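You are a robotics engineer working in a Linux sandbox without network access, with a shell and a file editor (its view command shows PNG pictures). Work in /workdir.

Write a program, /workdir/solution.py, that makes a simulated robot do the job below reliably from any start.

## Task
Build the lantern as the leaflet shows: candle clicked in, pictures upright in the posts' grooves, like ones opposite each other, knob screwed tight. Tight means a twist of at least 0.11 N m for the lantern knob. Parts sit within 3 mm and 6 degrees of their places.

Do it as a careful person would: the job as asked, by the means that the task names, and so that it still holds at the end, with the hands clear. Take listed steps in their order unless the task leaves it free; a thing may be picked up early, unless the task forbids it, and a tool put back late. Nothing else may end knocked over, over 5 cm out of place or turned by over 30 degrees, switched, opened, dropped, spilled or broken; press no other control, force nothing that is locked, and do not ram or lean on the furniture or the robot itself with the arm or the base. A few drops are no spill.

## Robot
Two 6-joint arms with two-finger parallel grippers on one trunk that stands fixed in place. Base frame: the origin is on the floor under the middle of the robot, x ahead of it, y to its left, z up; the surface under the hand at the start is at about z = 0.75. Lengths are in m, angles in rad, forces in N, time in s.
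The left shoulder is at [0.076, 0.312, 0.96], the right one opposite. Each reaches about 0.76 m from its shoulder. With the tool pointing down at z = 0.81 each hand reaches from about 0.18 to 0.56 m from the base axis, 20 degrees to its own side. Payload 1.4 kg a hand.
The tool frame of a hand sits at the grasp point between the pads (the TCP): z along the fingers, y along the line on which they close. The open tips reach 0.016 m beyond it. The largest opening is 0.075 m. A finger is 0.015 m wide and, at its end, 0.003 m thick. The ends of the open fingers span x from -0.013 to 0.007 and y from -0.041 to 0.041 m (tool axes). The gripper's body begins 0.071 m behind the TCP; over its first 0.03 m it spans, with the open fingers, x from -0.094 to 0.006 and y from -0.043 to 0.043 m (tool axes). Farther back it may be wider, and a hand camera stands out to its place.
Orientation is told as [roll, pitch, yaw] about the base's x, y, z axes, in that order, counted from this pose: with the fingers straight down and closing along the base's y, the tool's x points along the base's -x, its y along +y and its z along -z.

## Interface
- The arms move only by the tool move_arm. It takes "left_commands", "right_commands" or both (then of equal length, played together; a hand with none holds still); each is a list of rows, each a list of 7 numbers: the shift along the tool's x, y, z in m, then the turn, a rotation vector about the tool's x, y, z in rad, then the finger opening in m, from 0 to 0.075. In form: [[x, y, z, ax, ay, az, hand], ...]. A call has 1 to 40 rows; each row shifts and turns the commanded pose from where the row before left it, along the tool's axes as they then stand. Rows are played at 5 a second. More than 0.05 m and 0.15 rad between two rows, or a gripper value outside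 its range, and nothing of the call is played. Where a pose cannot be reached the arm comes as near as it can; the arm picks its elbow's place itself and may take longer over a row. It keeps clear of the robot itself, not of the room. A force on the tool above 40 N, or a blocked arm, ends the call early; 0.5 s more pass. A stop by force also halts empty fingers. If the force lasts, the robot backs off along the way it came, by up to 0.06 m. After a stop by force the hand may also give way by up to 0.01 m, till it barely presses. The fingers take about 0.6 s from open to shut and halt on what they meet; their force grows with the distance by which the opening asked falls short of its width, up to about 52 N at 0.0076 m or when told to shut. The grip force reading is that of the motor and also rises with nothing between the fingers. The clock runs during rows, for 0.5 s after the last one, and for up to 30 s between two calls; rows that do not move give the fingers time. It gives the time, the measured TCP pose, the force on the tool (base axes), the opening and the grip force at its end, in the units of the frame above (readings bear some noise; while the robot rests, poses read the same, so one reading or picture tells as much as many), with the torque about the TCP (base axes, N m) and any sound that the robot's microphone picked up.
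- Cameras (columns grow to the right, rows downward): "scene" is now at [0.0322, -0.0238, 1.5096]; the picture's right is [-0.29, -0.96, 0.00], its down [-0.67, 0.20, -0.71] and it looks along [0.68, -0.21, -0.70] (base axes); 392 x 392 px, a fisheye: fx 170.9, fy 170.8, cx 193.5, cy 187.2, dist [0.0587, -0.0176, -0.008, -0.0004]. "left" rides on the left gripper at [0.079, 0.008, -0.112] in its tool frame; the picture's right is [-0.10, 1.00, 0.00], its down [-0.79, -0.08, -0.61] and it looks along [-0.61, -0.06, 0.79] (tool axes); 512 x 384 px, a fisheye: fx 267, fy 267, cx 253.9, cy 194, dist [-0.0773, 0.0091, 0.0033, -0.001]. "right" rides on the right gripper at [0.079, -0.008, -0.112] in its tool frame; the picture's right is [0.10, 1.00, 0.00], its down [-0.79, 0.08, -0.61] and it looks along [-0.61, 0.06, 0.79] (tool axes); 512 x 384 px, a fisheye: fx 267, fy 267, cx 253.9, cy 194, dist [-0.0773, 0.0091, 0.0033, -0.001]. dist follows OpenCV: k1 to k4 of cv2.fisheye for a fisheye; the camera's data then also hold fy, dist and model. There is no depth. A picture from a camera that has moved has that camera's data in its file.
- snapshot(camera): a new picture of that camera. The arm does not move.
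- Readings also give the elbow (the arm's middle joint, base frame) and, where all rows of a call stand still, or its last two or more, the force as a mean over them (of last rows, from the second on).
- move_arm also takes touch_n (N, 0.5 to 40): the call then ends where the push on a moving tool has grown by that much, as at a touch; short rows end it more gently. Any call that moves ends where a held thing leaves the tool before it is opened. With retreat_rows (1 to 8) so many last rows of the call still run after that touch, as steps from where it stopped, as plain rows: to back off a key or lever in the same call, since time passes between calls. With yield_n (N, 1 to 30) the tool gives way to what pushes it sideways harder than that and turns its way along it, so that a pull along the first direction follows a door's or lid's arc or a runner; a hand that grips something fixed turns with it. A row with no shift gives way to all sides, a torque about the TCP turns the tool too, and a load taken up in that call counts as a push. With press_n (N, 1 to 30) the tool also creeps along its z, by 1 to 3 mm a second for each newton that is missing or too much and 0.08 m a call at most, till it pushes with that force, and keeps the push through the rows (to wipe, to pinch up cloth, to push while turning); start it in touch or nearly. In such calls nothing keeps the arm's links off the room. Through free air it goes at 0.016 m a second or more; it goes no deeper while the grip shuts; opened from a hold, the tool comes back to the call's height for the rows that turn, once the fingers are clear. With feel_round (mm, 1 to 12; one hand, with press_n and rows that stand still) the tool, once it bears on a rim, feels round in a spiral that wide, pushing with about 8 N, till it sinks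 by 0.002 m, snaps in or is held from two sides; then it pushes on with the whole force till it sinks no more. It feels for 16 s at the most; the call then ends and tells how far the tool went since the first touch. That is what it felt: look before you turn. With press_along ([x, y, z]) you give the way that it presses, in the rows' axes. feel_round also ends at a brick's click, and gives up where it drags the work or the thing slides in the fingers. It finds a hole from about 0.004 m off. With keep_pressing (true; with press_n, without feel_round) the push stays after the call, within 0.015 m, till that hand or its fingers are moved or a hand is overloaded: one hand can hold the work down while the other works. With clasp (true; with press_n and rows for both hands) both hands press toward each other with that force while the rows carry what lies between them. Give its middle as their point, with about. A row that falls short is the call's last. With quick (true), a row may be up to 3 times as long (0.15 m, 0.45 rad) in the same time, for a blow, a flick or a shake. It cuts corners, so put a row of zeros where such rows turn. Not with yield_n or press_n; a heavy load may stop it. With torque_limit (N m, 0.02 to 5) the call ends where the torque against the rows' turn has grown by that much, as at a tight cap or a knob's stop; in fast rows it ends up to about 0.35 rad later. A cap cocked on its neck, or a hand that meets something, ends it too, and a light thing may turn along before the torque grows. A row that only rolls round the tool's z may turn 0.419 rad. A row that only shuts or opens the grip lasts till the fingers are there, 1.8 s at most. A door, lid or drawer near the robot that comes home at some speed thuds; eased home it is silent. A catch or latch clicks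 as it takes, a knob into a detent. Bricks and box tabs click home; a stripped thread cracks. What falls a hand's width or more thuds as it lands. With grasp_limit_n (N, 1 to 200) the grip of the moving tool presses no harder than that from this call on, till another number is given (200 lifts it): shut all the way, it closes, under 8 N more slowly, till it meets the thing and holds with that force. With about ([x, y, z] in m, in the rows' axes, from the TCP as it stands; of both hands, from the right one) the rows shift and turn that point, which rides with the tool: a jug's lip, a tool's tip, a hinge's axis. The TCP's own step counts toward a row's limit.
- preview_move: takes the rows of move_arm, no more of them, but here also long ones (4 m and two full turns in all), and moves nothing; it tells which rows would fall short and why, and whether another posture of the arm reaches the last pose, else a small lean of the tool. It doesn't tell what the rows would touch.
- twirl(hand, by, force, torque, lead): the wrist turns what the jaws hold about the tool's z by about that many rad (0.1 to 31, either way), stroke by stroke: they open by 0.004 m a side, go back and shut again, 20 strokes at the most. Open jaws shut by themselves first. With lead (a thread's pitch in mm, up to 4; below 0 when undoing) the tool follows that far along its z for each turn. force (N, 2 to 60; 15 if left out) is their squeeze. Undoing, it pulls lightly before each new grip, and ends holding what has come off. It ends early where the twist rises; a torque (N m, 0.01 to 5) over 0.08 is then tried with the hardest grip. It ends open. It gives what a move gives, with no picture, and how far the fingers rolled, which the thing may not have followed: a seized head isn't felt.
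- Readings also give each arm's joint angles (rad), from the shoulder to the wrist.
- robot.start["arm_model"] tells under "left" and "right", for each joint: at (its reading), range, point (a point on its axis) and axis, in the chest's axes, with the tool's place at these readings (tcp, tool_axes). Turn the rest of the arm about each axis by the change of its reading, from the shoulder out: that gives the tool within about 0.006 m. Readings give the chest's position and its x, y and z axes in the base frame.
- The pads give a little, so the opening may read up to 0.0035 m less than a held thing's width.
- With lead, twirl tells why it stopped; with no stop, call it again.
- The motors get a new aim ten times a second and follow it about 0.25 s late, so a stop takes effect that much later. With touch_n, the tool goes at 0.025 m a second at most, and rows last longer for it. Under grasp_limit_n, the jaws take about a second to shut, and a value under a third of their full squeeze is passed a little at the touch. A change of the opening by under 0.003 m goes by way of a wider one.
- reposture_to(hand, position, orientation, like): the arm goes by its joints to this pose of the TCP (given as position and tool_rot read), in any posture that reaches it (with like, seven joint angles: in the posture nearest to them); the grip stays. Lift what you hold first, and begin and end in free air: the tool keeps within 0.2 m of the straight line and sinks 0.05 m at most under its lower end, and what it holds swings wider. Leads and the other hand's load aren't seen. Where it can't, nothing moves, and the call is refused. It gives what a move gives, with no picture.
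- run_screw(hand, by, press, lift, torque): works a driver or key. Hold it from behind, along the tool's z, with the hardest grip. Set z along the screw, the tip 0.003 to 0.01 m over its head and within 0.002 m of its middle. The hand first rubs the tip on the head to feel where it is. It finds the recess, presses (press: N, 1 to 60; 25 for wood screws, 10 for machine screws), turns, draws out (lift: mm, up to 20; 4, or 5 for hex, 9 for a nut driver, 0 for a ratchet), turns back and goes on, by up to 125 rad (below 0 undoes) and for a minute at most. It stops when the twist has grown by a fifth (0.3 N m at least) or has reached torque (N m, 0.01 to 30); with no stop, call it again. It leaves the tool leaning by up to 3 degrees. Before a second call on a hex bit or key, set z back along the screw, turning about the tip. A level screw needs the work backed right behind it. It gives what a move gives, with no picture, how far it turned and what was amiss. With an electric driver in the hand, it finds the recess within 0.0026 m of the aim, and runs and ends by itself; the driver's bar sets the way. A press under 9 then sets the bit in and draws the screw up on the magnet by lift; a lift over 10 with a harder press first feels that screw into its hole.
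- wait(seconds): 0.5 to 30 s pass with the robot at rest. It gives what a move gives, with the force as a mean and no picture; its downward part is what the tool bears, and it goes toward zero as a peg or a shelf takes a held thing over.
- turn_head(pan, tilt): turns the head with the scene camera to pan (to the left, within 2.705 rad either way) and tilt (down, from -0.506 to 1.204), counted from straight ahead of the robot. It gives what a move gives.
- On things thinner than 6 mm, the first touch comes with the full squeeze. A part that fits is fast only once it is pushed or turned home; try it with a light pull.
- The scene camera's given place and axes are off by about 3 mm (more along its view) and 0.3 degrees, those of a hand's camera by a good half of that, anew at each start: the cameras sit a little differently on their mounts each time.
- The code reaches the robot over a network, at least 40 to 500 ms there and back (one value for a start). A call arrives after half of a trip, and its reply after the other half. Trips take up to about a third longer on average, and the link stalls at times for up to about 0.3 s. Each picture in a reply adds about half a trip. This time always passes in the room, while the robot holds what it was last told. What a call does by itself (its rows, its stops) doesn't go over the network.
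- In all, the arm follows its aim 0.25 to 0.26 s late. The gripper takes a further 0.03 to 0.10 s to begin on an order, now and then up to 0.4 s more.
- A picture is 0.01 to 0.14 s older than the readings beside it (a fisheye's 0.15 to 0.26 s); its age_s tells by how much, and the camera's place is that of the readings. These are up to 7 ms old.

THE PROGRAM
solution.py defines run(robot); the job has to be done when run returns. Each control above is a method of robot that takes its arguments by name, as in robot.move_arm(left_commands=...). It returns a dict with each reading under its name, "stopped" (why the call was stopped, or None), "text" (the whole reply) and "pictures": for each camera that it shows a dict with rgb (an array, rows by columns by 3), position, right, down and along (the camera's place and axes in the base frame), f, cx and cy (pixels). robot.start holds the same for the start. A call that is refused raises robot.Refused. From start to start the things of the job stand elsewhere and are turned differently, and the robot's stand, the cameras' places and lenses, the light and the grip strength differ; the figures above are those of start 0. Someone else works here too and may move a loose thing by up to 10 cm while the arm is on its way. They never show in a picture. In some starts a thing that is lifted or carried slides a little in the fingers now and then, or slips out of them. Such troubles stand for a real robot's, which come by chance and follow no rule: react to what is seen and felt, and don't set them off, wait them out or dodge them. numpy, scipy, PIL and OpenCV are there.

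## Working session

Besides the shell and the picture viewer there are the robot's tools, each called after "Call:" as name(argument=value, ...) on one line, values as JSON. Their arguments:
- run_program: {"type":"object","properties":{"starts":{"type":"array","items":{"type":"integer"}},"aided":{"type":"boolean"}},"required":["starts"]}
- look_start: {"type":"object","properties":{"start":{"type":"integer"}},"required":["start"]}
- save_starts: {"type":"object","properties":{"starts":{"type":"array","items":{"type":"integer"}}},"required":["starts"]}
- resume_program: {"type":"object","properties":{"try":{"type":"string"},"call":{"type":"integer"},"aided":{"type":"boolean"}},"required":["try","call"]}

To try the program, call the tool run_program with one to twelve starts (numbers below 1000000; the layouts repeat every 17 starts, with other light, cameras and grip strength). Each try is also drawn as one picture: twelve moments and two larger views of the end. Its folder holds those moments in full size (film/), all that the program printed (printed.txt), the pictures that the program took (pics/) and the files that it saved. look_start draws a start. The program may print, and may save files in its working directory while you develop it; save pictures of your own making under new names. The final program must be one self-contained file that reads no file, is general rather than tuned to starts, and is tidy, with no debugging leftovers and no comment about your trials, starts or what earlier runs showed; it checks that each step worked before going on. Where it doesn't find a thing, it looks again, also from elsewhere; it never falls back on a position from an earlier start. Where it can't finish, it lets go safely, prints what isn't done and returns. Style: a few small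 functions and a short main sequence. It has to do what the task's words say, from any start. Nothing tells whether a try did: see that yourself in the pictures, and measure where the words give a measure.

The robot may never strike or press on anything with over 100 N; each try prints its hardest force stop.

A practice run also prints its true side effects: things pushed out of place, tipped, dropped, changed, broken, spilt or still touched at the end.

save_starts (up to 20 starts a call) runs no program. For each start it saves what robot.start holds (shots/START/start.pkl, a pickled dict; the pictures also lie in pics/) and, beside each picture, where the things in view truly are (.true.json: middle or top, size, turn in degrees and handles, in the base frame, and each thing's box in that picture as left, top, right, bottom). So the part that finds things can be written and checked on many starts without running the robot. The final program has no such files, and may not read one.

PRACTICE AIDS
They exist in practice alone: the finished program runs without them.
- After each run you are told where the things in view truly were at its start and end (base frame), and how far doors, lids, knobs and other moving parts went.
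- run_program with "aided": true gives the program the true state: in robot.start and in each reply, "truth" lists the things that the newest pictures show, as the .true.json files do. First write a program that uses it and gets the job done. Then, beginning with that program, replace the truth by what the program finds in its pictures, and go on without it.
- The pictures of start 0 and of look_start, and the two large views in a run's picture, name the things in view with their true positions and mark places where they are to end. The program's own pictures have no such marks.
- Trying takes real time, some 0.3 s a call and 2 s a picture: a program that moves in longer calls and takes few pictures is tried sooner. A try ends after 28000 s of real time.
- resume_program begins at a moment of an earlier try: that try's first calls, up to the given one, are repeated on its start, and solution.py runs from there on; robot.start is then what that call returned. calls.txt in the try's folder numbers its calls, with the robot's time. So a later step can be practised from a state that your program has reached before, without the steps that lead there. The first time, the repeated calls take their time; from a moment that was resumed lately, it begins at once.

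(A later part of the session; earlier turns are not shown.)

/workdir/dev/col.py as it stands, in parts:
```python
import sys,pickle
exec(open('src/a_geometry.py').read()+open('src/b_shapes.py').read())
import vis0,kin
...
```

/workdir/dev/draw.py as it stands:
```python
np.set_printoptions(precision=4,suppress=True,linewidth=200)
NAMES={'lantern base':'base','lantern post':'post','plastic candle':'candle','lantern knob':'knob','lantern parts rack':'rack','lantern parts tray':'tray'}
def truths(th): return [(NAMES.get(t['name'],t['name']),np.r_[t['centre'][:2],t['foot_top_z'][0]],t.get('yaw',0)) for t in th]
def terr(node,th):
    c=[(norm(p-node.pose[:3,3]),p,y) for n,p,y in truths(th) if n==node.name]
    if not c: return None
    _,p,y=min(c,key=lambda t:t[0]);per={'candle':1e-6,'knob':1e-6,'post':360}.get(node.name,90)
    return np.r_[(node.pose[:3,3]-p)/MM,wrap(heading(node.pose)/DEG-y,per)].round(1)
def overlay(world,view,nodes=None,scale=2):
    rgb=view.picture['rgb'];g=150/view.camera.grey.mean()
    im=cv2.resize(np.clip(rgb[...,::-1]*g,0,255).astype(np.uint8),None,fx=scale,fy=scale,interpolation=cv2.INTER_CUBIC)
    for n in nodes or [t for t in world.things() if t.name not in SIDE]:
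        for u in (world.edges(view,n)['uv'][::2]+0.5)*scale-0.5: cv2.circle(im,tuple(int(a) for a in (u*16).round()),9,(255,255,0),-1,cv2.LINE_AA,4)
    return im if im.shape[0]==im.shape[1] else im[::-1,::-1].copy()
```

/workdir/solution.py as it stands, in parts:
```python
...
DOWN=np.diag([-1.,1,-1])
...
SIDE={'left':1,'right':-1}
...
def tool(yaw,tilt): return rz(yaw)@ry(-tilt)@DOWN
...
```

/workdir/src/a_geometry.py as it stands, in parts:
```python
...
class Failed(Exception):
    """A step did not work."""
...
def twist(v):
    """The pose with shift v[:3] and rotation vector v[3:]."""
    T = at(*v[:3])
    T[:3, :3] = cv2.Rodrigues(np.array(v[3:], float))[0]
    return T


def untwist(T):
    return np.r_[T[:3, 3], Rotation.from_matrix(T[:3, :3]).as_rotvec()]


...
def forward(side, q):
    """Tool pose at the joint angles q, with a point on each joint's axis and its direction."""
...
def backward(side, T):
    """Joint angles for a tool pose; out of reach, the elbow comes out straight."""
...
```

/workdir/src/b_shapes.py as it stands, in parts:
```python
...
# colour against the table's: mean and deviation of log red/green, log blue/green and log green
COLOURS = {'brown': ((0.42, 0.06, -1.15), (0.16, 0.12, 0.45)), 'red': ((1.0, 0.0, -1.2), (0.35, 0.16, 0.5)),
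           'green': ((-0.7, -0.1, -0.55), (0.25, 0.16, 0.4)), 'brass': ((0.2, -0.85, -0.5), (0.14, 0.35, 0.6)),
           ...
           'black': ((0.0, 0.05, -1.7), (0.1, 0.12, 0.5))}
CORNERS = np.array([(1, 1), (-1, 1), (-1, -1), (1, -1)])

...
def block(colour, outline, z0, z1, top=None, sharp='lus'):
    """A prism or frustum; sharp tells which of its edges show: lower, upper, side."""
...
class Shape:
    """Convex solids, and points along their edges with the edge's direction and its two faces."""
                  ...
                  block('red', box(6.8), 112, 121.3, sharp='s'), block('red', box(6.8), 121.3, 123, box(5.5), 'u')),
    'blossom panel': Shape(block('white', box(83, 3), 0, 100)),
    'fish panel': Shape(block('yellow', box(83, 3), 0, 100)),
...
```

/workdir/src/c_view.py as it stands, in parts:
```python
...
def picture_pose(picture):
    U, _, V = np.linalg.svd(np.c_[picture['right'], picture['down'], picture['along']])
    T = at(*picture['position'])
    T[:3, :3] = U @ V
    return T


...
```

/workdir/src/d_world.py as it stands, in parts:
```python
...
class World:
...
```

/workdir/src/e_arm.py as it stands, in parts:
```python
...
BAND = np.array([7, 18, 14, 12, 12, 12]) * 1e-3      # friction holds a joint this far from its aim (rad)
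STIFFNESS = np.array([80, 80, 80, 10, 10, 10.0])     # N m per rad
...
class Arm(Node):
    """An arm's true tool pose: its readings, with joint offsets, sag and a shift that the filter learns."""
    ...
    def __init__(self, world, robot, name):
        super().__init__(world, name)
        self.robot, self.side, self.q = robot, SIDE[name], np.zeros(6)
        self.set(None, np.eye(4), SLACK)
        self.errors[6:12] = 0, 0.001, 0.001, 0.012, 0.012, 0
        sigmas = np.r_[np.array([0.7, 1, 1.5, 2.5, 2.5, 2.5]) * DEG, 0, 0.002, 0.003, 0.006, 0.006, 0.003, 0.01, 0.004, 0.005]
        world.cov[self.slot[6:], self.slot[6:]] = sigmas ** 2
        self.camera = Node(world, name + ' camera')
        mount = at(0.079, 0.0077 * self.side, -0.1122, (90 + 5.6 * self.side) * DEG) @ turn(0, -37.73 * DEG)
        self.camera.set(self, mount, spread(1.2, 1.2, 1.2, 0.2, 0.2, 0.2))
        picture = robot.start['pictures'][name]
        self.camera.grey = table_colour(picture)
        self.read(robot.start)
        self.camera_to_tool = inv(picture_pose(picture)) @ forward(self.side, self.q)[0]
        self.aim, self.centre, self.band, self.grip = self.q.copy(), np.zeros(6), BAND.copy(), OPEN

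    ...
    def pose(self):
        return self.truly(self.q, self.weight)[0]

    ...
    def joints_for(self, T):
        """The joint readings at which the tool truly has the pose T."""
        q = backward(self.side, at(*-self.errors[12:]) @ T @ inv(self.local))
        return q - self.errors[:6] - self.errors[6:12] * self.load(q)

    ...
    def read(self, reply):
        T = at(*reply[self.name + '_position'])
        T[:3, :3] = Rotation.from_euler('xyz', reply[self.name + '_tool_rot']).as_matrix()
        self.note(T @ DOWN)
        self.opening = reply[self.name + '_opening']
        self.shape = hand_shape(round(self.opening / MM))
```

View /workdir/dev/a.png

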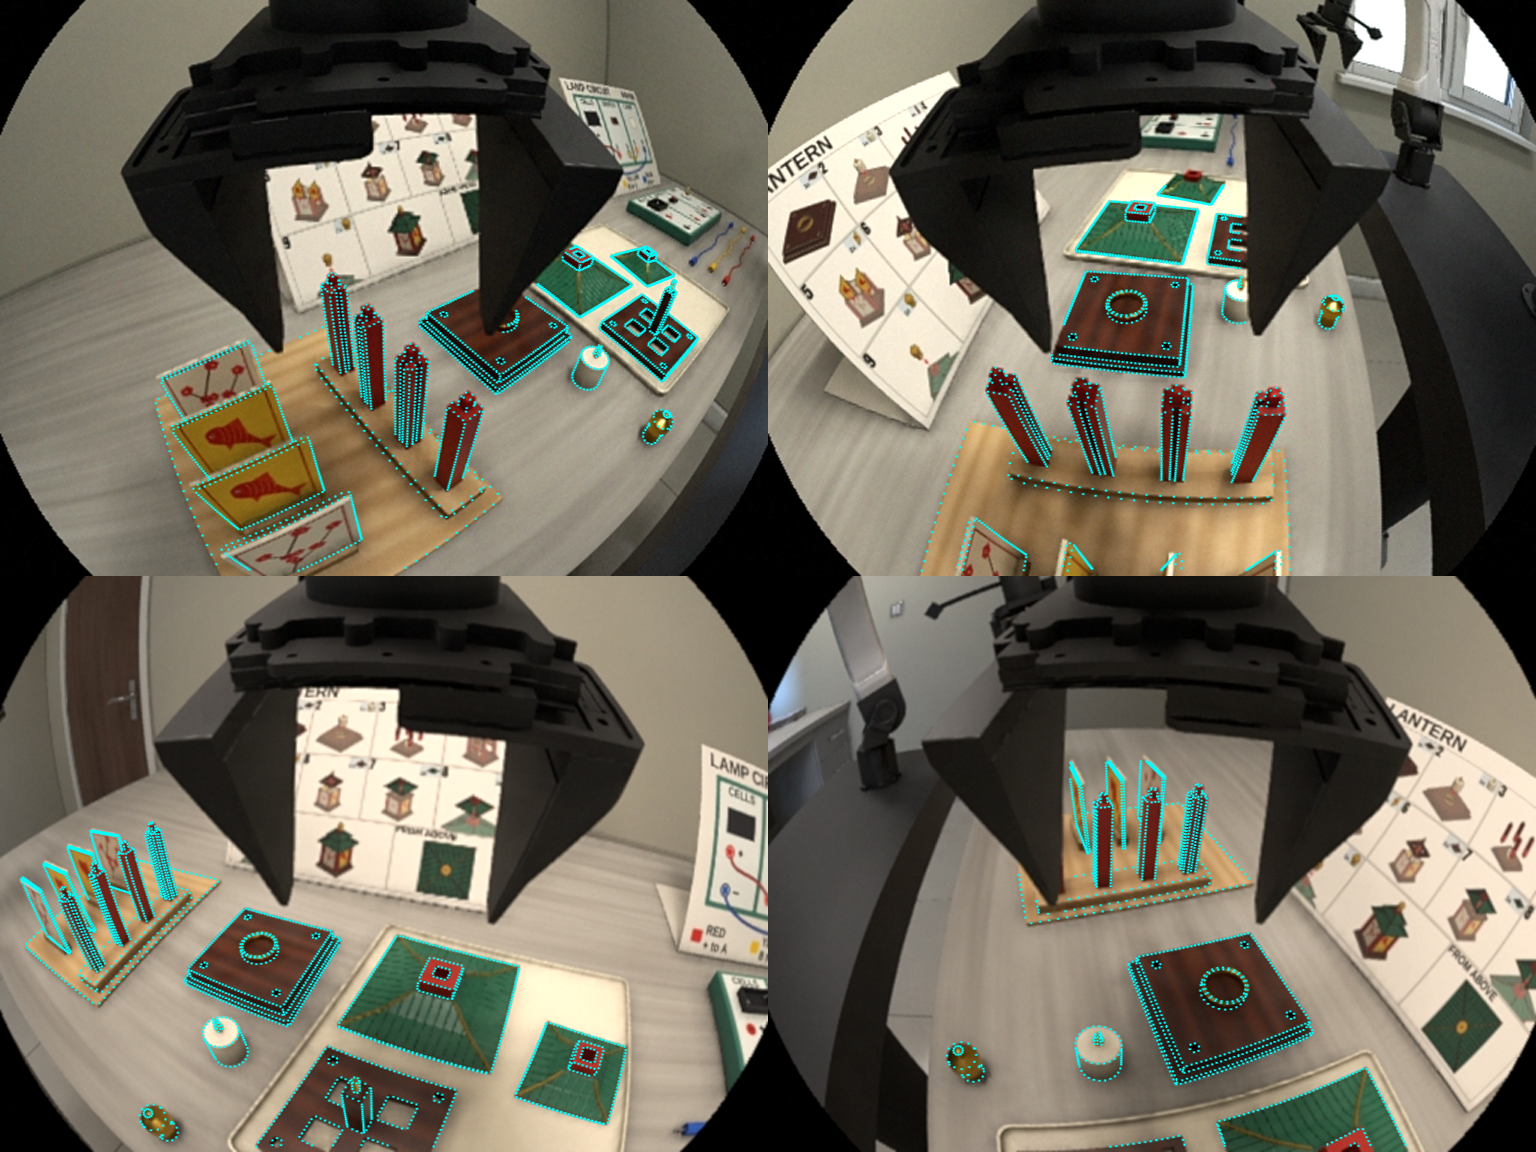

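```bash
cd /workdir; python3 - <<'E'
s=open('src/b_shapes.py').read()
a=s.index("COLOURS = {");b=s.index("CORNERS =")
s=s[:a]+"""COLOURS = {'brown': ((0.33, -0.12, -1.05), (0.12, 0.09, 0.45)), 'red': ((0.85, -0.2, -1.15), (0.22, 0.16, 0.4)),
           'green': ((-0.45, -0.2, -0.4), (0.18, 0.1, 0.3)), 'brass': ((0.23, -0.8, -0.6), (0.12, 0.28, 0.45)),
           'yellow': ((0.23, -0.8, -0.3), (0.1, 0.3, 0.35)), 'white': ((0.01, -0.05, 0.45), (0.05, 0.06, 0.17)),
           'paper': ((0.12, -0.11, -0.15), (0.06, 0.07, 0.3)), 'wood': ((0.17, -0.26, -0.03), (0.06, 0.08, 0.3)),
           'black': ((0.0, 0.05, -1.7), (0.1, 0.12, 0.5))}
"""+s[b:]
s=s.replace("'blossom panel': Shape(block('white'","'blossom panel': Shape(block('paper'")
open('src/b_shapes.py','w').write(s)
E
cat >> src/e_arm.py <<'E'

    def sync(self):
        """Makes the arm's aim known again: it aims at where it stands."""
        T = forward(self.side, self.q)[0] @ DOWN
        try:
            self.read(self.robot.reposture_to(hand=self.name, position=T[:3, 3].tolist(), like=np.insert(self.q, 2, 0).tolist(),
                                              orientation=Rotation.from_matrix(T[:3, :3]).as_euler('xyz').tolist()))
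        except self.robot.Refused:
            pass
        self.aim = backward(self.side, T @ DOWN)

    def rows(self, aims):
        """Rows of move_arm that take the arm's aim through these joint angles."""
        rows, last = [], self.aim
        for aim in aims:
            step = untwist(inv(forward(self.side, last)[0]) @ forward(self.side, aim)[0])
            count = int(max(norm(step[:3]) / 0.04, norm(step[3:]) / 0.12)) + 1
            poses = [forward(self.side, q)[0] for q in np.linspace(last, aim, count + 1)]
            rows += [[*untwist(inv(a) @ b).tolist(), self.grip] for a, b in zip(poses, poses[1:])]
            last = aim
        return rows

    def play(self, aims, rest=1, **options):
        rows = self.rows(aims) + [[0] * 6 + [self.grip]] * rest
        for first in range(0, len(rows), 40):
            reply = self.robot.move_arm(**{self.name + '_commands': rows[first:first + 40]}, **options)
            self.read(reply)
            if reply['stopped'] or 'out of reach' in reply['text']:
                self.sync()
                raise Failed(f'the {self.name} arm was stopped')
        self.aim = aims[-1] if len(aims) else self.aim

    def move(self, path, free=True):
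        """Takes the joints through these readings, aiming past each by the friction of its joint."""
        q, aim, way, aims = self.q, self.aim, np.zeros(6), []
        for target in path:
            moves = np.abs(target - q) > [3e-4, 3e-4, 3e-4, 7e-4, 7e-4, 1e-3]
            way, q = np.where(moves, np.sign(target - q), way), np.where(moves, target, q)
            aim = np.where(moves, target + self.centre + way * self.band, aim)
            aims.append(aim)
        self.play(aims)
        if free:
            self.learn_friction(way, np.abs(np.diff([self.q, *path], axis=0)).sum(0).max())

    def learn_friction(self, way, travel):
        """Shares what each moved joint fell short between the middle and the width of its dead band."""
        miss = np.where(way != 0, self.aim - self.q - self.centre - way * self.band, 0)
        share = 0.4 * (way * self.way < 0) * np.exp(-travel / 0.15)
        self.centre = self.centre + (0.9 - share) * miss
        self.band = np.clip(self.band + share * way * miss, 0.3 * BAND, 2 * BAND)
        self.way = np.where(way != 0, way, self.way)

    def line(self, T, step=8 * MM, free=True):
        """Moves the tool straight to the true pose T."""
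        start = self.pose
        shift = untwist(inv(start) @ T)
        count = int(max(norm(shift[:3]), 0.2 * norm(shift[3:])) / step) + 1
        self.move([self.joints_for(start @ twist(shift * k / count)) for k in range(1, count + 1)], free)

    def settle(self, T, point=(0, 0, 0), tolerance=0.4 * MM):
        """Nudges the tool till the point that rides with it is where the pose T has it."""
        for _ in range(5):
            error = untwist(inv(self.pose) @ T)
            if norm(put(self.pose, point) - put(T, point)) < tolerance and norm(error[3:]) < tolerance / 0.08:
                return
            self.line(T)

    def press(self, T, force, rows=5):
        """Aims at the pose T and as far beyond it as makes the tool push with this force."""
        q = self.joints_for(T)
        _, points, axes = forward(self.side, q)
        torque = np.cross(axes, T[:3, 3] - points) @ force
        aim = q + self.centre + torque / STIFFNESS + np.clip(torque / STIFFNESS, -self.band, self.band)
        self.play(np.linspace(self.aim, aim, rows + 1)[1:])

    def fingers(self, opening, limit=200):
        self.grip = float(opening)
        self.play([], rest=3, grasp_limit_n=limit)
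E
sed -i 's/        self.aim, self.centre, self.band, self.grip = self.q.copy(), np.zeros(6), BAND.copy(), OPEN/        self.aim, self.grip = self.q, OPEN\n        self.centre, self.band, self.way = np.zeros(6), BAND, np.zeros(6)/' src/e_arm.py
cat > dev/build.py <<'E'
import sys,glob
src=''.join(open(f).read() for f in sorted(glob.glob('/workdir/src/[a-z]_*.py')))
for f in sys.argv[1:]: src+='\n'+(open(f).read() if f.endswith('.py') else f+'\n')
compile(src,'solution.py','exec');open('/workdir/solution.py','w').write(src);print(len(src.split('\n')),'lines')
E
cat > dev/x1.py <<'E'
import pickle
def run(robot):
    LOG=[];w=World()
    for h in SIDE:
        a=Arm(w,robot,h);a.sync();s=a.side
        print(h,'sync',(a.aim-a.q)*1000)
        y=0.5 if h=='left' else 0.0
        if h=='right': a.move(np.linspace(a.q,a.joints_for(tool(0.3,-0.1,0.95,0.5,0.3)),10))
        T=tool(0.38,0.48,0.85,0.4,25*DEG) if h=='left' else tool(0.36,-0.12,0.92,0.5,25*DEG)
        a.move(np.linspace(a.q,a.joints_for(T),15));a.fingers(0)
        errs=[]
        for k in range(14):
            d=RNG.normal(size=6)*np.repeat([1*MM,.3*DEG],3)*[1,5,1,1,15,1,1][k%7];G=T@twist(d);e=[]
            for i in range(3):
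                a.line(G);x=untwist(inv(G)@a.pose);e+=[norm(x[:3])/MM,norm(x[3:])/DEG]
            print(k,np.round(e,2),(a.centre*1000).round(1),(a.band*1000).round(1))
        if h=='left':
            for tilt in(25,0,40):
                T=tool(0.40,0.48,0.80,0.4,tilt*DEG);a.line(T);a.settle(T)
                for z in np.arange(0.79,0.745,-0.004):
                    G=tool(0.40,0.48,z,0.4,tilt*DEG);a.line(G,free=False)
                    if a.pose[2,3]-z>0.004: break
                G=a.pose;print('contact',G[:3,3])
                for F in([0,0,-5],[0,0,-10],[0,0,-20],[3,3,-20],[-3,-3,-20],[0,0,-10],[0,0,-3]):
                    a.press(G,np.array(F,float));r=robot.wait(seconds=1.5);a.read(r)
                    LOG.append((a.aim,a.q,r['left_wrist_force'],r['left_torque']))
                    print(F,r['left_wrist_force'],r['left_torque'],(untwist(inv(G)@a.pose)/np.repeat([MM,DEG],3)).round(1))
                a.line(T)
    pickle.dump(LOG,open('log.pkl','wb'))
E
python3 dev/build.py dev/draw.py dev/x1.py
```

```text
645 lines
```

Call:
run_program(starts=[1])

```text
start 1: the program crashed; ended at 189 s after 130 calls; force stops 0; side effects: none; picture: runs/008_start1/film.png
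truly, at the start (base frame, m): lantern base middle [0.355, -0.03, 0.765], turned 79.0 degrees; lantern post middle [0.308, 0.148, 0.819], turned -91.0 degrees; lantern post middle [0.36, 0.147, 0.819], turned 89.0 degrees; lantern post middle [0.412, 0.146, 0.819], turned -1.0 degrees; lantern post middle [0.464, 0.145, 0.819], turned 179.0 degrees; blossom panel middle [0.308, 0.273, 0.806], turned -91.0 degrees; fish panel middle [0.36, 0.272, 0.806], turned -91.0 degrees; blossom panel middle [0.464, 0.27, 0.806], turned -91.0 degrees; fish panel middle [0.412, 0.271, 0.806], turned -91.0 degrees; top frame middle [0.318, -0.254, 0.798], turned -167.0 degrees; large roof middle [0.474, -0.22, 0.772], turned -90.0 degrees; small roof middle [0.474, -0.37, 0.769], turned -90.0 degrees; plastic candle middle [0.231, 0.179, 0.776], turned -180.0 degrees; lantern knob middle [0.262, -0.362, 0.773], turned -116.0 degrees; lantern parts rack middle [0.409, 0.231, 0.76], turned -91.0 degrees; lantern parts tray middle [0.4, -0.28, 0.755], turned -90.0 degrees
truly, at the end (base frame, m): lantern base middle [0.355, -0.03, 0.765], turned 79.0 degrees; lantern post middle [0.308, 0.148, 0.819], turned -91.0 degrees; lantern post middle [0.36, 0.147, 0.819], turned 89.0 degrees; lantern post middle [0.412, 0.146, 0.819], turned -1.0 degrees; lantern post middle [0.464, 0.145, 0.819], turned 179.0 degrees; blossom panel middle [0.308, 0.273, 0.806], turned -91.0 degrees; fish panel middle [0.36, 0.272, 0.806], turned -91.0 degrees; blossom panel middle [0.464, 0.27, 0.806], turned -91.0 degrees; fish panel middle [0.412, 0.271, 0.806], turned -91.0 degrees; top frame middle [0.318, -0.254, 0.798], turned -167.0 degrees; large roof middle [0.474, -0.22, 0.772], turned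 -90.0 degrees; small roof middle [0.474, -0.37, 0.769], turned -90.0 degrees; plastic candle middle [0.231, 0.179, 0.776], turned -180.0 degrees; lantern knob middle [0.262, -0.362, 0.773], turned -116.0 degrees; lantern parts rack middle [0.409, 0.231, 0.76], turned -91.0 degrees; lantern parts tray middle [0.4, -0.28, 0.755], turned -90.0 degrees
 2. ] [ 2.5 20.4 10.3 12.9  9.9  8.8]
12 [4.43 0.76 1.75 0.32 1.26 0.1 ] [-4.  -1.5 -4.  -1.1  1.2  1.7] [ 2.5 18.6 10.3 13.4  9.9  8.2]
13 [1.27 0.23 1.8  0.52 2.19 0.54] [-1.1 -2.3 -3.9 -2.3  2.9  1.6] [ 2.9 19.1 10.2 12.3 10.5  8.1]
contact [0.4007 0.4803 0.7649]
[0, 0, -5] [-0.7, 0.1, 9.0] [-0.04, -0.03, 0.01] [ 1.   0.8 -0.1 -0.2  0.2  0. ]
[0, 0, -10] [-0.2, 0.6, 13.4] [-0.07, 0.06, 0.01] [ 1.8  0.8  0.3 -0.2  0.3 -0.1]
[0, 0, -20] [-0.7, 0.7, 21.7] [-0.06, 0.02, -0.04] [ 6.2  1.3  1.3 -0.4  1.  -0.1]
[3, 3, -20] [-2.2, -2.1, 21.6] [-0.09, 0.13, 0.08] [ 2.1  4.   1.3 -0.7  0.2 -0.2]
[-3, -3, -20] [1.0, 3.1, 22.1] [0.05, -0.08, -0.03] [ 9.1  0.5  1.4 -0.3  1.5 -0.2]
[0, 0, -10] [-0.9, 0.1, 13.6] [-0.01, -0.01, -0.01] [ 1.8  0.7  0.5 -0.4  0.3  0. ]
[0, 0, -3] [-1.6, -0.5, 6.5] [0.03, 0.01, 0.03] [ 0.2  0.8 -0.4 -0.3  0.1  0. ]
contact [0.3998 0.4802 0.7607]
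[0, 0, -5] [-0.5, 0.6, 9.1] [-0.01, -0.04, -0.01] [ 0.1  0.4  0.3 -0.  -0.  -0.1]
[0, 0, -10] [-2.4, -1.5, 12.6] [0.06, -0.09, 0.04] [ 0.3  0.1  1.1  0.1  0.1 -0.1]
[0, 0, -20] [2.7, 1.9, 23.8] [-0.02, -0.07, -0.01] [ 0.7  0.   2.5 -0.  -0.  -0.1]
[3, 3, -20] [-2.1, -2.6, 22.9] [-0.09, -0.03, 0.04] [-0.8  2.4  2.2 -0.3 -0.2 -0.2]
[-3, -3, -20] [3.8, 3.8, 22.6] [0.09, -0.17, 0.03] [ 4.8 -0.6  3.4  0.1  0.9 -0.2]
[0, 0, -10] [-2.7, -1.4, 13.0] [0.05, -0.05, 0.02] [ 0.4  0.5  1.  -0.1 -0.  -0.1]
[0, 0, -3] [-0.7, 0.0, 7.3] [0.03, -0.04, 0.02] [-0.   0.3 -0.4 -0.1  0.  -0.1]
contact [0.3995 0.4814 0.7653]
[0, 0, -5] [-1.7, -1.6, 11.7] [0.03, 0.06, -0.01] [ 1.2  0.5 -0.5 -0.1 -0.1 -0. ]
[0, 0, -10] [-1.2, -1.3, 14.2] [-0.03, 0.02, -0.05] [ 2.2  0.8 -0.3 -0.2  0.2 -0. ]
[0, 0, -20] [-2.6, -1.1, 23.7] [0.08, -0.07, -0.02] [ 9.7  1.2 -0.2 -0.4  1.3 -0.1]
[3, 3, -20] [-5.0, -4.3, 22.7] [0.0, -0.06, -0.02] [ 4.8  2.2 -0.  -0.5  0.7 -0. ]
Traceback (most recent call last):
  File "solution.py", line 640, in run
    a.press(G,np.array(F,float));r=robot.wait(seconds=1.5);a.read(r)
    ~~~~~~~^^^^^^^^^^^^^^^^^^^^^
  File "solution.py", line 595, in press
    self.play(np.linspace(self.aim, aim, rows + 1)[1:])
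    ~~~~~~~~~^^^^^^^^^^^^^^^^^^^^^^^^^^^^^^^^^^^^^^^^^^
  File "solution.py", line 551, in play
    raise Failed(f'the {self.name} arm was stopped')
<run_path>.Failed: the left arm was stopped
```

```bash
cd /workdir; head -16 runs/008_start1/printed.txt; tail -3 runs/008_start1/calls.txt | cut -c1-400; sed -n 1,8p runs/008_start1/calls.txt | cut -c1-300
```

```text
left sync [ 0.0879 -0.3736  0.4778 -0.1052 -0.0002  0.0879]
0 [0.86 0.32 1.26 0.21 1.18 0.15] [ 2.2 -2.4 -1.8 -4.6  1.  -1.3] [ 3.7 17.4 15.5 12.8 10.8 11.8]
1 [1.04 0.18 2.11 0.29 0.39 0.07] [ 1.3 -0.5 -5.4 -0.2  1.9  0.9] [ 2.1 16.3 13.7 11.2 10.5 10.8]
2 [1.45 0.42 0.45 0.13 0.88 0.14] [  1.9   3.5 -10.7   7.6   0.4  -0.2] [ 2.3 17.7 14.4 11.2 10.5 10.5]
3 [1.65 0.48 1.43 0.34 1.58 0.39] [-3.7 -0.4 -9.   2.4 -1.1 -2.1] [ 3.6 18.2 15.8 13.8  9.2  9.2]
4 [2.97 0.24 1.6  0.33 2.51 0.35] [ 4.2  0.2 -6.2  1.1 -1.   4.1] [ 3.5 17.2 14.1 14.2  8.7  9.2]
5 [2.78 0.24 1.61 0.43 1.64 0.22] [-5.1 -1.  -2.  -3.3 -1.5 -1.2] [ 3.5 19.5 15.2 13.1  8.7 10.2]
6 [1.4  0.42 2.48 0.32 1.39 0.17] [-4.7 -1.9 -3.2  1.2  0.  -1.1] [ 3.7 19.5  9.7  9.5  9.9 10.8]
7 [1.85 0.33 1.88 0.16 0.5  0.12] [-0.2 -1.5 -1.1 -1.5  2.5  1.7] [ 3.7 18.3 12.3 11.4  9.9 10.6]
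8 [0.73 0.34 1.39 0.23 1.3  0.48] [-1.5 -1.5 -3.2 -0.8  3.3  2. ] [ 2.4 18.8 13.6 12.7  9.5 10. ]
9 [1.7  0.38 0.73 0.22 2.01 0.32] [-3.6 -2.1 -4.4  0.1 -1.1 -0.4] [ 2.1 17.1 16.  14.6  9.5  8. ]
10 [3.24 0.53 3.64 0.65 4.85 0.52] [ 5.3 -5.4  2.1 -2.5  2.8 -0.4] [ 2.1 21.7 10.2 14.5  9.9  8. ]
11 [2.82 0.54 1.48 0.42 0.97 0.2 ] [ 3.8 -0.1  1.5  0.1  3.1  2. ] [ 2.5 20.4 10.3 12.9  9.9  8.8]
12 [4.43 0.76 1.75 0.32 1.26 0.1 ] [-4.  -1.5 -4.  -1.1  1.2  1.7] [ 2.5 18.6 10.3 13.4  9.9  8.2]
13 [1.27 0.23 1.8  0.52 2.19 0.54] [-1.1 -2.3 -3.9 -2.3  2.9  1.6] [ 2.9 19.1 10.2 12.3 10.5  8.1]
contact [0.4007 0.4803 0.7649]
128 186.5 s wait
129 188.2 s move_arm
130 189.1 s reposture_to
1 0.8 s reposture_to
2 4.7 s move_arm
3 6.4 s move_arm
4 7.4 s move_arm
5 8.5 s move_arm
6 9.7 s move_arm
7 10.9 s move_arm
8 12.0 s move_arm
```

```bash
cd /workdir; cat > dev/x2.py <<'E'
import pickle
def run(robot):
    w=World()
    for h in SIDE:
        a=Arm(w,robot,h);a.sync()
        T=tool(0.38,0.40,0.90,0.0,25*DEG) if h=='left' else tool(0.36,-0.12,0.92,0.5,25*DEG)
        q0=a.joints_for(T);a.play(np.linspace(a.q,q0,15))
        def show(tag): print(h[0],tag,' '.join(f'{x:6.1f}' for x in(a.aim-q0)*1e3),'|',' '.join(f'{x:6.1f}' for x in(a.q-q0)*1e3),'|',' '.join(f'{x:6.1f}' for x in(a.aim-a.q)*1e3))
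        S=np.array([0.5,1.2,1,1,1,1])*1e-3
        for k in list(range(8,34,2))+[20,8]+list(range(2,-12,-2)): a.play([q0+S*k]);show('ramp')
        for n in(2,6,6,6,12):
            for s in(1,-1):
                a.play(np.r_[np.linspace(a.aim,q0-s*S*40,4)[1:],np.linspace(q0-s*S*10,q0+s*S*14,n+1)]);show(f'a{s:+d}{n:2d}')
        a.play([],rest=5);show('rest')
E
python3 dev/build.py dev/draw.py dev/x2.py
```

```text
630 lines
```

Call:
run_program(starts=[1])

```text
start 1: the program ran to its end; ended at 119 s after 70 calls; force stops 0; side effects: none; picture: runs/009_start1/film.png
truly, at the start (base frame, m): lantern base middle [0.355, -0.03, 0.765], turned 79.0 degrees; lantern post middle [0.308, 0.148, 0.819], turned -91.0 degrees; lantern post middle [0.36, 0.147, 0.819], turned 89.0 degrees; lantern post middle [0.412, 0.146, 0.819], turned -1.0 degrees; lantern post middle [0.464, 0.145, 0.819], turned 179.0 degrees; blossom panel middle [0.308, 0.273, 0.806], turned -91.0 degrees; fish panel middle [0.36, 0.272, 0.806], turned -91.0 degrees; blossom panel middle [0.464, 0.27, 0.806], turned -91.0 degrees; fish panel middle [0.412, 0.271, 0.806], turned -91.0 degrees; top frame middle [0.318, -0.254, 0.798], turned -167.0 degrees; large roof middle [0.474, -0.22, 0.772], turned -90.0 degrees; small roof middle [0.474, -0.37, 0.769], turned -90.0 degrees; plastic candle middle [0.231, 0.179, 0.776], turned -180.0 degrees; lantern knob middle [0.262, -0.362, 0.773], turned -116.0 degrees; lantern parts rack middle [0.409, 0.231, 0.76], turned -91.0 degrees; lantern parts tray middle [0.4, -0.28, 0.755], turned -90.0 degrees
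truly, at the end (base frame, m): lantern base middle [0.355, -0.03, 0.765], turned 79.0 degrees; lantern post middle [0.308, 0.148, 0.819], turned -91.0 degrees; lantern post middle [0.36, 0.147, 0.819], turned 89.0 degrees; lantern post middle [0.412, 0.146, 0.819], turned -1.0 degrees; lantern post middle [0.464, 0.145, 0.819], turned 179.0 degrees; blossom panel middle [0.308, 0.273, 0.806], turned -91.0 degrees; fish panel middle [0.36, 0.272, 0.806], turned -91.0 degrees; blossom panel middle [0.464, 0.27, 0.806], turned -91.0 degrees; fish panel middle [0.412, 0.271, 0.806], turned -91.0 degrees; top frame middle [0.318, -0.254, 0.798], turned -167.0 degrees; large roof middle [0.474, -0.22, 0.772], turned -90.0 degrees; small roof middle [0.474, -0.37, 0.769], turned -90.0 degrees; plastic candle middle [0.231, 0.179, 0.776], turned -180.0 degrees; lantern knob middle [0.262, -0.362, 0.773], turned -116.0 degrees; lantern parts tray middle [0.4, -0.28, 0.755], turned -90.0 degrees; lantern parts rack middle [0.409, 0.231, 0.76], turned -91.0 degrees
.8  -10.4  -11.6   -9.2
r ramp    1.0    2.4    2.0    2.0    2.0    2.0 |    4.4   22.6   15.6   17.3   10.5   10.3 |   -3.4  -20.2  -13.6  -15.3   -8.5   -8.3
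r ramp    0.0    0.0    0.0    0.0    0.0    0.0 |    5.4   21.3   16.4    9.9   12.3   11.0 |   -5.4  -21.3  -16.4   -9.9  -12.3  -11.0
r ramp   -1.0   -2.4   -2.0   -2.0   -2.0   -2.0 |    4.5   20.2   13.3   11.1   12.0   10.1 |   -5.5  -22.6  -15.3  -13.1  -14.0  -12.1
r ramp   -2.0   -4.8   -4.0   -4.0   -4.0   -4.0 |    0.0   17.8    9.8    9.4    0.8   -0.5 |   -2.0  -22.6  -13.8  -13.4   -4.8   -3.5
r ramp   -3.0   -7.2   -6.0   -6.0   -6.0   -6.0 |    0.6   18.1    4.8   11.1    1.5    0.9 |   -3.6  -25.3  -10.8  -17.1   -7.5   -6.9
r ramp   -4.0   -9.6   -8.0   -8.0   -8.0   -8.0 |    0.1   16.1   -0.3    9.2    1.3   -0.7 |   -4.1  -25.7   -7.7  -17.2   -9.3   -7.3
r ramp   -5.0  -12.0  -10.0  -10.0  -10.0  -10.0 |    0.4   11.8    0.5    8.6    1.6   -0.5 |   -5.4  -23.8  -10.5  -18.6  -11.6   -9.5
r a+1 2    7.0   16.8   14.0   14.0   14.0   14.0 |    0.6    5.1    4.0    2.0    2.0   -0.5 |    6.4   11.7   10.0   12.0   12.0   14.5
r a-1 2   -7.0  -16.8  -14.0  -14.0  -14.0  -14.0 |   -2.9    2.4   -3.1    4.5   -4.5   -6.5 |   -4.1  -19.2  -10.9  -18.5   -9.5   -7.5
r a+1 6    7.0   16.8   14.0   14.0   14.0   14.0 |   -0.6   -1.3    6.3   -1.0    0.7    0.1 |    7.6   18.1    7.7   15.0   13.3   13.9
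r a-1 6   -7.0  -16.8  -14.0  -14.0  -14.0  -14.0 |   -2.2    6.0   -1.9   -2.2   -3.8   -3.2 |   -4.8  -22.8  -12.1  -11.8  -10.2  -10.8
r a+1 6    7.0   16.8   14.0   14.0   14.0   14.0 |    1.1   -1.5    4.3    0.2    1.4    1.6 |    5.9   18.3    9.7   13.8   12.6   12.4
r a-1 6   -7.0  -16.8  -14.0  -14.0  -14.0  -14.0 |   -0.6   -0.3    0.1   -0.0   -3.4   -4.5 |   -6.4  -16.5  -14.1  -14.0  -10.6   -9.5
r a+1 6    7.0   16.8   14.0   14.0   14.0   14.0 |    1.9   -3.4    7.7   -0.4   -0.3    2.3 |    5.1   20.2    6.3   14.4   14.3   11.7
r a-1 6   -7.0  -16.8  -14.0  -14.0  -14.0  -14.0 |   -0.4    1.1    1.6    1.1   -4.1   -1.5 |   -6.6  -17.9  -15.6  -15.1   -9.9  -12.5
r a+112    7.0   16.8   14.0   14.0   14.0   14.0 |    0.8    3.3    2.8    3.1    4.4    4.2 |    6.2   13.5   11.2   10.9    9.6    9.8
r a-112   -7.0  -16.8  -14.0  -14.0  -14.0  -14.0 |    0.1    4.7   -4.2   -0.6   -0.8   -1.2 |   -7.1  -21.5   -9.8  -13.4  -13.2  -12.8
r rest   -7.0  -16.8  -14.0  -14.0  -14.0  -14.0 |   -0.4    3.8   -4.8   -2.1   -1.8   -1.7 |   -6.6  -20.6   -9.2  -11.9  -12.2  -12.3
```

```bash
cd /workdir; cat runs/009_start1/printed.txt
```

```text
l ramp    4.0    9.6    8.0    8.0    8.0    8.0 |    5.7   17.7   -9.8   11.5   10.3    7.5 |   -1.7   -8.1   17.8   -3.5   -2.3    0.5
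l ramp    5.0   12.0   10.0   10.0   10.0   10.0 |    6.8   15.8   -2.1   10.6   11.6    8.8 |   -1.8   -3.8   12.1   -0.6   -1.6    1.2
l ramp    6.0   14.4   12.0   12.0   12.0   12.0 |    6.4   16.0    5.7    9.6   12.8   10.3 |   -0.4   -1.6    6.3    2.4   -0.8    1.7
l ramp    7.0   16.8   14.0   14.0   14.0   14.0 |    7.5   17.2    3.9   12.3   13.0    9.2 |   -0.5   -0.4   10.1    1.7    1.0    4.8
l ramp    8.0   19.2   16.0   16.0   16.0   16.0 |    6.9   17.1    5.3   10.8   13.5   10.5 |    1.1    2.1   10.7    5.2    2.5    5.5
l ramp    9.0   21.6   18.0   18.0   18.0   18.0 |    8.1   18.6    4.8   12.4   11.9    9.4 |    0.9    3.0   13.2    5.6    6.1    8.6
l ramp   10.0   24.0   20.0   20.0   20.0   20.0 |    5.8   17.4   11.7   12.2   11.3    8.5 |    4.2    6.6    8.3    7.8    8.7   11.5
l ramp   11.0   26.4   22.0   22.0   22.0   22.0 |   10.1   18.1   14.8   11.4   15.3   10.2 |    0.9    8.3    7.2   10.6    6.7   11.8
l ramp   12.0   28.8   24.0   24.0   24.0   24.0 |    9.6   17.8   16.9   15.0   14.3   15.5 |    2.4   11.0    7.1    9.0    9.7    8.5
l ramp   13.0   31.2   26.0   26.0   26.0   26.0 |   12.1   17.4   18.1   14.2   18.0   16.9 |    0.9   13.8    7.9   11.8    8.0    9.1
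l ramp   14.0   33.6   28.0   28.0   28.0   28.0 |   11.0   19.0   20.5   16.8   17.1   14.2 |    3.0   14.6    7.5   11.2   10.9   13.8
l ramp   15.0   36.0   30.0   30.0   30.0   30.0 |   12.4   19.8   22.9   19.4   25.7   25.0 |    2.6   16.2    7.1   10.6    4.3    5.0
l ramp   16.0   38.4   32.0   32.0   32.0   32.0 |   14.3   20.4   25.7   19.7   27.3   28.2 |    1.7   18.0    6.3   12.3    4.7    3.8
l ramp   10.0   24.0   20.0   20.0   20.0   20.0 |   12.5   21.7   23.4   21.5   24.7   26.4 |   -2.5    2.3   -3.4   -1.5   -4.7   -6.4
l ramp    4.0    9.6    8.0    8.0    8.0    8.0 |    7.8   20.8   22.6   20.9   15.3   15.8 |   -3.8  -11.2  -14.6  -12.9   -7.3   -7.8
l ramp    1.0    2.4    2.0    2.0    2.0    2.0 |    7.7   18.4   15.7   16.4   15.4   12.8 |   -6.7  -16.0  -13.7  -14.4  -13.4  -10.8
l ramp    0.0    0.0    0.0    0.0    0.0    0.0 |    7.1   17.4   14.5   12.0   13.0   10.3 |   -7.1  -17.4  -14.5  -12.0  -13.0  -10.3
l ramp   -1.0   -2.4   -2.0   -2.0   -2.0   -2.0 |    5.4   17.8   14.0   11.4    4.8    8.7 |   -6.4  -20.2  -16.0  -13.4   -6.8  -10.7
l ramp   -2.0   -4.8   -4.0   -4.0   -4.0   -4.0 |    5.5   17.0    8.3   11.5    5.4    6.0 |   -7.5  -21.8  -12.3  -15.5   -9.4  -10.0
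l ramp   -3.0   -7.2   -6.0   -6.0   -6.0   -6.0 |    4.9   15.4    7.8   11.0    3.7    2.1 |   -7.9  -22.6  -13.8  -17.0   -9.7   -8.1
l ramp   -4.0   -9.6   -8.0   -8.0   -8.0   -8.0 |    4.9   11.3    6.8    4.7    2.7   -0.0 |   -8.9  -20.9  -14.8  -12.7  -10.7   -8.0
l ramp   -5.0  -12.0  -10.0  -10.0  -10.0  -10.0 |    4.4   12.0    0.5    4.2    2.2   -0.5 |   -9.4  -24.0  -10.5  -14.2  -12.2   -9.5
l a+1 2    7.0   16.8   14.0   14.0   14.0   14.0 |   -4.9    3.3    2.9    1.7   -0.4   -3.2 |   11.9   13.5   11.1   12.3   14.4   17.2
l a-1 2   -7.0  -16.8  -14.0  -14.0  -14.0  -14.0 |    0.4   -4.4    8.6   -5.9   -0.1   -1.5 |   -7.4  -12.4  -22.6   -8.1  -13.9  -12.5
l a+1 6    7.0   16.8   14.0   14.0   14.0   14.0 |    0.6    1.0    3.3   -0.0    5.0    4.1 |    6.4   15.8   10.7   14.0    9.0    9.9
l a-1 6   -7.0  -16.8  -14.0  -14.0  -14.0  -14.0 |   -1.5    4.2    1.2   -0.5   -3.9    0.4 |   -5.5  -21.0  -15.2  -13.5  -10.1  -14.4
l a+1 6    7.0   16.8   14.0   14.0   14.0   14.0 |    0.7    1.7    7.8   -0.3    5.6    3.5 |    6.3   15.1    6.2   14.3    8.4   10.5
l a-1 6   -7.0  -16.8  -14.0  -14.0  -14.0  -14.0 |    0.9    4.8    3.1   -3.4   -3.0    2.5 |   -7.9  -21.6  -17.1  -10.6  -11.0  -16.5
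l a+1 6    7.0   16.8   14.0   14.0   14.0   14.0 |    2.4    5.3    0.2    0.7    5.5    3.7 |    4.6   11.5   13.8   13.3    8.5   10.3
l a-1 6   -7.0  -16.8  -14.0  -14.0  -14.0  -14.0 |    0.4    2.9    4.3   -7.6   -4.4   -0.8 |   -7.4  -19.7  -18.3   -6.4   -9.6  -13.2
l a+112    7.0   16.8   14.0   14.0   14.0   14.0 |   -1.9    3.8    1.3    4.4    4.8    3.8 |    8.9   13.0   12.7    9.6    9.2   10.2
l a-112   -7.0  -16.8  -14.0  -14.0  -14.0  -14.0 |   -1.7    5.5    3.0   -5.0   -3.2   -3.3 |   -5.3  -22.3  -17.0   -9.0  -10.8  -10.7
l rest   -7.0  -16.8  -14.0  -14.0  -14.0  -14.0 |   -2.0    6.4    0.8   -3.6   -3.3   -3.6 |   -5.0  -23.2  -14.8  -10.4  -10.7  -10.4
r ramp    4.0    9.6    8.0    8.0    8.0    8.0 |    4.8   23.6   -3.6   13.1    2.9    8.3 |   -0.8  -14.0   11.6   -5.1    5.1   -0.3
r ramp    5.0   12.0   10.0   10.0   10.0   10.0 |    7.3   24.0    2.0   15.3    5.5   10.8 |   -2.3  -12.0    8.0   -5.3    4.5   -0.8
r ramp    6.0   14.4   12.0   12.0   12.0   12.0 |    5.7   22.2    6.6   13.4    4.8    9.3 |    0.3   -7.8    5.4   -1.4    7.2    2.7
r ramp    7.0   16.8   14.0   14.0   14.0   14.0 |    7.4   22.1    8.0   12.2    5.5   10.9 |   -0.4   -5.3    6.0    1.8    8.5    3.1
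r ramp    8.0   19.2   16.0   16.0   16.0   16.0 |    7.6   24.1    7.6   14.5    5.4   11.1 |    0.4   -4.9    8.4    1.5   10.6    4.9
r ramp    9.0   21.6   18.0   18.0   18.0   18.0 |    6.7   23.7   10.4   13.1    5.0   10.4 |    2.3   -2.1    7.6    4.9   13.0    7.6
r ramp   10.0   24.0   20.0   20.0   20.0   20.0 |    9.5   23.6   10.9   12.9    8.7   12.0 |    0.5    0.4    9.1    7.1   11.3    8.0
r ramp   11.0   26.4   22.0   22.0   22.0   22.0 |    9.5   23.9   11.8   13.8    9.8   14.8 |    1.5    2.5   10.2    8.2   12.2    7.2
r ramp   12.0   28.8   24.0   24.0   24.0   24.0 |   10.9   23.7   16.3   12.6   11.2   16.2 |    1.1    5.1    7.7   11.4   12.8    7.8
r ramp   13.0   31.2   26.0   26.0   26.0   26.0 |   10.3   22.9   22.9   11.2   17.5   17.6 |    2.7    8.3    3.1   14.8    8.5    8.4
r ramp   14.0   33.6   28.0   28.0   28.0   28.0 |   10.1   23.2   22.4   14.5   18.0   19.4 |    3.9   10.4    5.6   13.5   10.0    8.6
r ramp   15.0   36.0   30.0   30.0   30.0   30.0 |   11.0   24.6   21.2   18.4   21.3   18.4 |    4.0   11.4    8.8   11.6    8.7   11.6
r ramp   16.0   38.4   32.0   32.0   32.0   32.0 |   12.0   25.1   26.6   19.5   21.3   19.5 |    4.0   13.3    5.4   12.5   10.7   12.5
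r ramp   10.0   24.0   20.0   20.0   20.0   20.0 |    7.8   23.9   27.5   17.7   20.6   17.4 |    2.2    0.1   -7.5    2.3   -0.6    2.6
r ramp    4.0    9.6    8.0    8.0    8.0    8.0 |    6.6   22.9   25.8   18.4   19.6   17.2 |   -2.6  -13.3  -17.8  -10.4  -11.6   -9.2
r ramp    1.0    2.4    2.0    2.0    2.0    2.0 |    4.4   22.6   15.6   17.3   10.5   10.3 |   -3.4  -20.2  -13.6  -15.3   -8.5   -8.3
r ramp    0.0    0.0    0.0    0.0    0.0    0.0 |    5.4   21.3   16.4    9.9   12.3   11.0 |   -5.4  -21.3  -16.4   -9.9  -12.3  -11.0
r ramp   -1.0   -2.4   -2.0   -2.0   -2.0   -2.0 |    4.5   20.2   13.3   11.1   12.0   10.1 |   -5.5  -22.6  -15.3  -13.1  -14.0  -12.1
r ramp   -2.0   -4.8   -4.0   -4.0   -4.0   -4.0 |    0.0   17.8    9.8    9.4    0.8   -0.5 |   -2.0  -22.6  -13.8  -13.4   -4.8   -3.5
r ramp   -3.0   -7.2   -6.0   -6.0   -6.0   -6.0 |    0.6   18.1    4.8   11.1    1.5    0.9 |   -3.6  -25.3  -10.8  -17.1   -7.5   -6.9
r ramp   -4.0   -9.6   -8.0   -8.0   -8.0   -8.0 |    0.1   16.1   -0.3    9.2    1.3   -0.7 |   -4.1  -25.7   -7.7  -17.2   -9.3   -7.3
r ramp   -5.0  -12.0  -10.0  -10.0  -10.0  -10.0 |    0.4   11.8    0.5    8.6    1.6   -0.5 |   -5.4  -23.8  -10.5  -18.6  -11.6   -9.5
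r a+1 2    7.0   16.8   14.0   14.0   14.0   14.0 |    0.6    5.1    4.0    2.0    2.0   -0.5 |    6.4   11.7   10.0   12.0   12.0   14.5
r a-1 2   -7.0  -16.8  -14.0  -14.0  -14.0  -14.0 |   -2.9    2.4   -3.1    4.5   -4.5   -6.5 |   -4.1  -19.2  -10.9  -18.5   -9.5   -7.5
r a+1 6    7.0   16.8   14.0   14.0   14.0   14.0 |   -0.6   -1.3    6.3   -1.0    0.7    0.1 |    7.6   18.1    7.7   15.0   13.3   13.9
r a-1 6   -7.0  -16.8  -14.0  -14.0  -14.0  -14.0 |   -2.2    6.0   -1.9   -2.2   -3.8   -3.2 |   -4.8  -22.8  -12.1  -11.8  -10.2  -10.8
r a+1 6    7.0   16.8   14.0   14.0   14.0   14.0 |    1.1   -1.5    4.3    0.2    1.4    1.6 |    5.9   18.3    9.7   13.8   12.6   12.4
r a-1 6   -7.0  -16.8  -14.0  -14.0  -14.0  -14.0 |   -0.6   -0.3    0.1   -0.0   -3.4   -4.5 |   -6.4  -16.5  -14.1  -14.0  -10.6   -9.5
r a+1 6    7.0   16.8   14.0   14.0   14.0   14.0 |    1.9   -3.4    7.7   -0.4   -0.3    2.3 |    5.1   20.2    6.3   14.4   14.3   11.7
r a-1 6   -7.0  -16.8  -14.0  -14.0  -14.0  -14.0 |   -0.4    1.1    1.6    1.1   -4.1   -1.5 |   -6.6  -17.9  -15.6  -15.1   -9.9  -12.5
r a+112    7.0   16.8   14.0   14.0   14.0   14.0 |    0.8    3.3    2.8    3.1    4.4    4.2 |    6.2   13.5   11.2   10.9    9.6    9.8
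r a-112   -7.0  -16.8  -14.0  -14.0  -14.0  -14.0 |    0.1    4.7   -4.2   -0.6   -0.8   -1.2 |   -7.1  -21.5   -9.8  -13.4  -13.2  -12.8
r rest   -7.0  -16.8  -14.0  -14.0  -14.0  -14.0 |   -0.4    3.8   -4.8   -2.1   -1.8   -1.7 |   -6.6  -20.6   -9.2  -11.9  -12.2  -12.3
```

```bash
cd /workdir; cat > dev/x2.py <<'E'
import pickle
def run(robot):
    w=World();LOG=[]
    h='left';a=Arm(w,robot,h);a.sync()
    T=tool(0.40,-0.0,0.90,-0.4,30*DEG)
    a.play(np.linspace(a.q,a.joints_for(tool(0.35,0.3,1.0,0,0.4)),8));a.play(np.linspace(a.aim,a.joints_for(tool(0.38,0.0,1.0,-0.4,0.5)),12))
    q0=a.joints_for(at(0,0,0.03)@T);a.play(np.linspace(a.aim,q0,5))
    rd=a.read
    def read(r): a.rep=r;rd(r)
    a.read=read
    for far,n,rest in[(10,1,1),(10,3,1),(25,1,1),(25,3,1),(25,6,1),(25,3,4)]:
        for k in range(6):
            s=np.array([1,1,-1,1,1,1]);S=np.array([0.6,1,1,1,1,1])*1e-3*far*s;B=BAND*s
            a.play([(a.aim+q0-S-B)/2,q0-S-B,q0-S-B,q0-S+0.5*B,*np.linspace(q0-S+B,q0+B,n+1)[1:]],rest=rest)
            r=robot.snapshot(camera=h) if k==0 else None
            LOG.append(((far,n,rest),q0,a.q,np.delete(a.rep['left_joint angles'],2),a.rep['left_position'],a.rep['left_tool_rot'],r and picture_pose(r['pictures'][h])@a.camera_to_tool))
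    for k in range(4): r=robot.wait(seconds=1);print(r['left_joint angles'],r['left_position'],r['left_tool_rot'])
    pickle.dump(LOG,open('log.pkl','wb'))
E
python3 dev/build.py dev/draw.py dev/x2.py
```

```text
634 lines
```

Call:
run_program(starts=[1])

```text
start 1: the program crashed; ended at 6 s after 4 calls; force stops 0; side effects: none; picture: runs/010_start1/film.png
truly, at the start (base frame, m): lantern base middle [0.355, -0.03, 0.765], turned 79.0 degrees; lantern post middle [0.308, 0.148, 0.819], turned -91.0 degrees; lantern post middle [0.36, 0.147, 0.819], turned 89.0 degrees; lantern post middle [0.412, 0.146, 0.819], turned -1.0 degrees; lantern post middle [0.464, 0.145, 0.819], turned 179.0 degrees; blossom panel middle [0.308, 0.273, 0.806], turned -91.0 degrees; fish panel middle [0.36, 0.272, 0.806], turned -91.0 degrees; blossom panel middle [0.464, 0.27, 0.806], turned -91.0 degrees; fish panel middle [0.412, 0.271, 0.806], turned -91.0 degrees; top frame middle [0.318, -0.254, 0.798], turned -167.0 degrees; large roof middle [0.474, -0.22, 0.772], turned -90.0 degrees; small roof middle [0.474, -0.37, 0.769], turned -90.0 degrees; plastic candle middle [0.231, 0.179, 0.776], turned -180.0 degrees; lantern knob middle [0.262, -0.362, 0.773], turned -116.0 degrees; lantern parts rack middle [0.409, 0.231, 0.76], turned -91.0 degrees; lantern parts tray middle [0.4, -0.28, 0.755], turned -90.0 degrees
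truly, at the end (base frame, m): lantern base middle [0.355, -0.03, 0.765], turned 79.0 degrees; lantern post middle [0.308, 0.148, 0.819], turned -91.0 degrees; lantern post middle [0.36, 0.147, 0.819], turned 89.0 degrees; lantern post middle [0.412, 0.146, 0.819], turned -1.0 degrees; lantern post middle [0.464, 0.145, 0.819], turned 179.0 degrees; blossom panel middle [0.308, 0.273, 0.806], turned -91.0 degrees; fish panel middle [0.36, 0.272, 0.806], turned -91.0 degrees; blossom panel middle [0.464, 0.27, 0.806], turned -91.0 degrees; fish panel middle [0.412, 0.271, 0.806], turned -91.0 degrees; top frame middle [0.318, -0.254, 0.798], turned -167.0 degrees; large roof middle [0.474, -0.22, 0.772], turned -90.0 degrees; small roof middle [0.474, -0.37, 0.769], turned -90.0 degrees; plastic candle middle [0.231, 0.179, 0.776], turned -180.0 degrees; lantern knob middle [0.262, -0.362, 0.773], turned -116.0 degrees; lantern parts rack middle [0.409, 0.231, 0.76], turned -91.0 degrees; lantern parts tray middle [0.4, -0.28, 0.755], turned -90.0 degrees
Traceback (most recent call last):
  File "solution.py", line 621, in run
    a.play(np.linspace(a.q,a.joints_for(tool(0.35,0.3,1.0,0,0.4)),8));a.play(np.linspace(a.aim,a.joints_for(tool(0.38,0.0,1.0,-0.4,0.5)),12))
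                                                                      ~~~~~~^^^^^^^^^^^^^^^^^^^^^^^^^^^^^^^^^^^^^^^^^^^^^^^^^^^^^^^^^^^^^^^^^
  File "solution.py", line 551, in play
    raise Failed(f'the {self.name} arm was stopped')
<run_path>.Failed: the left arm was stopped
```

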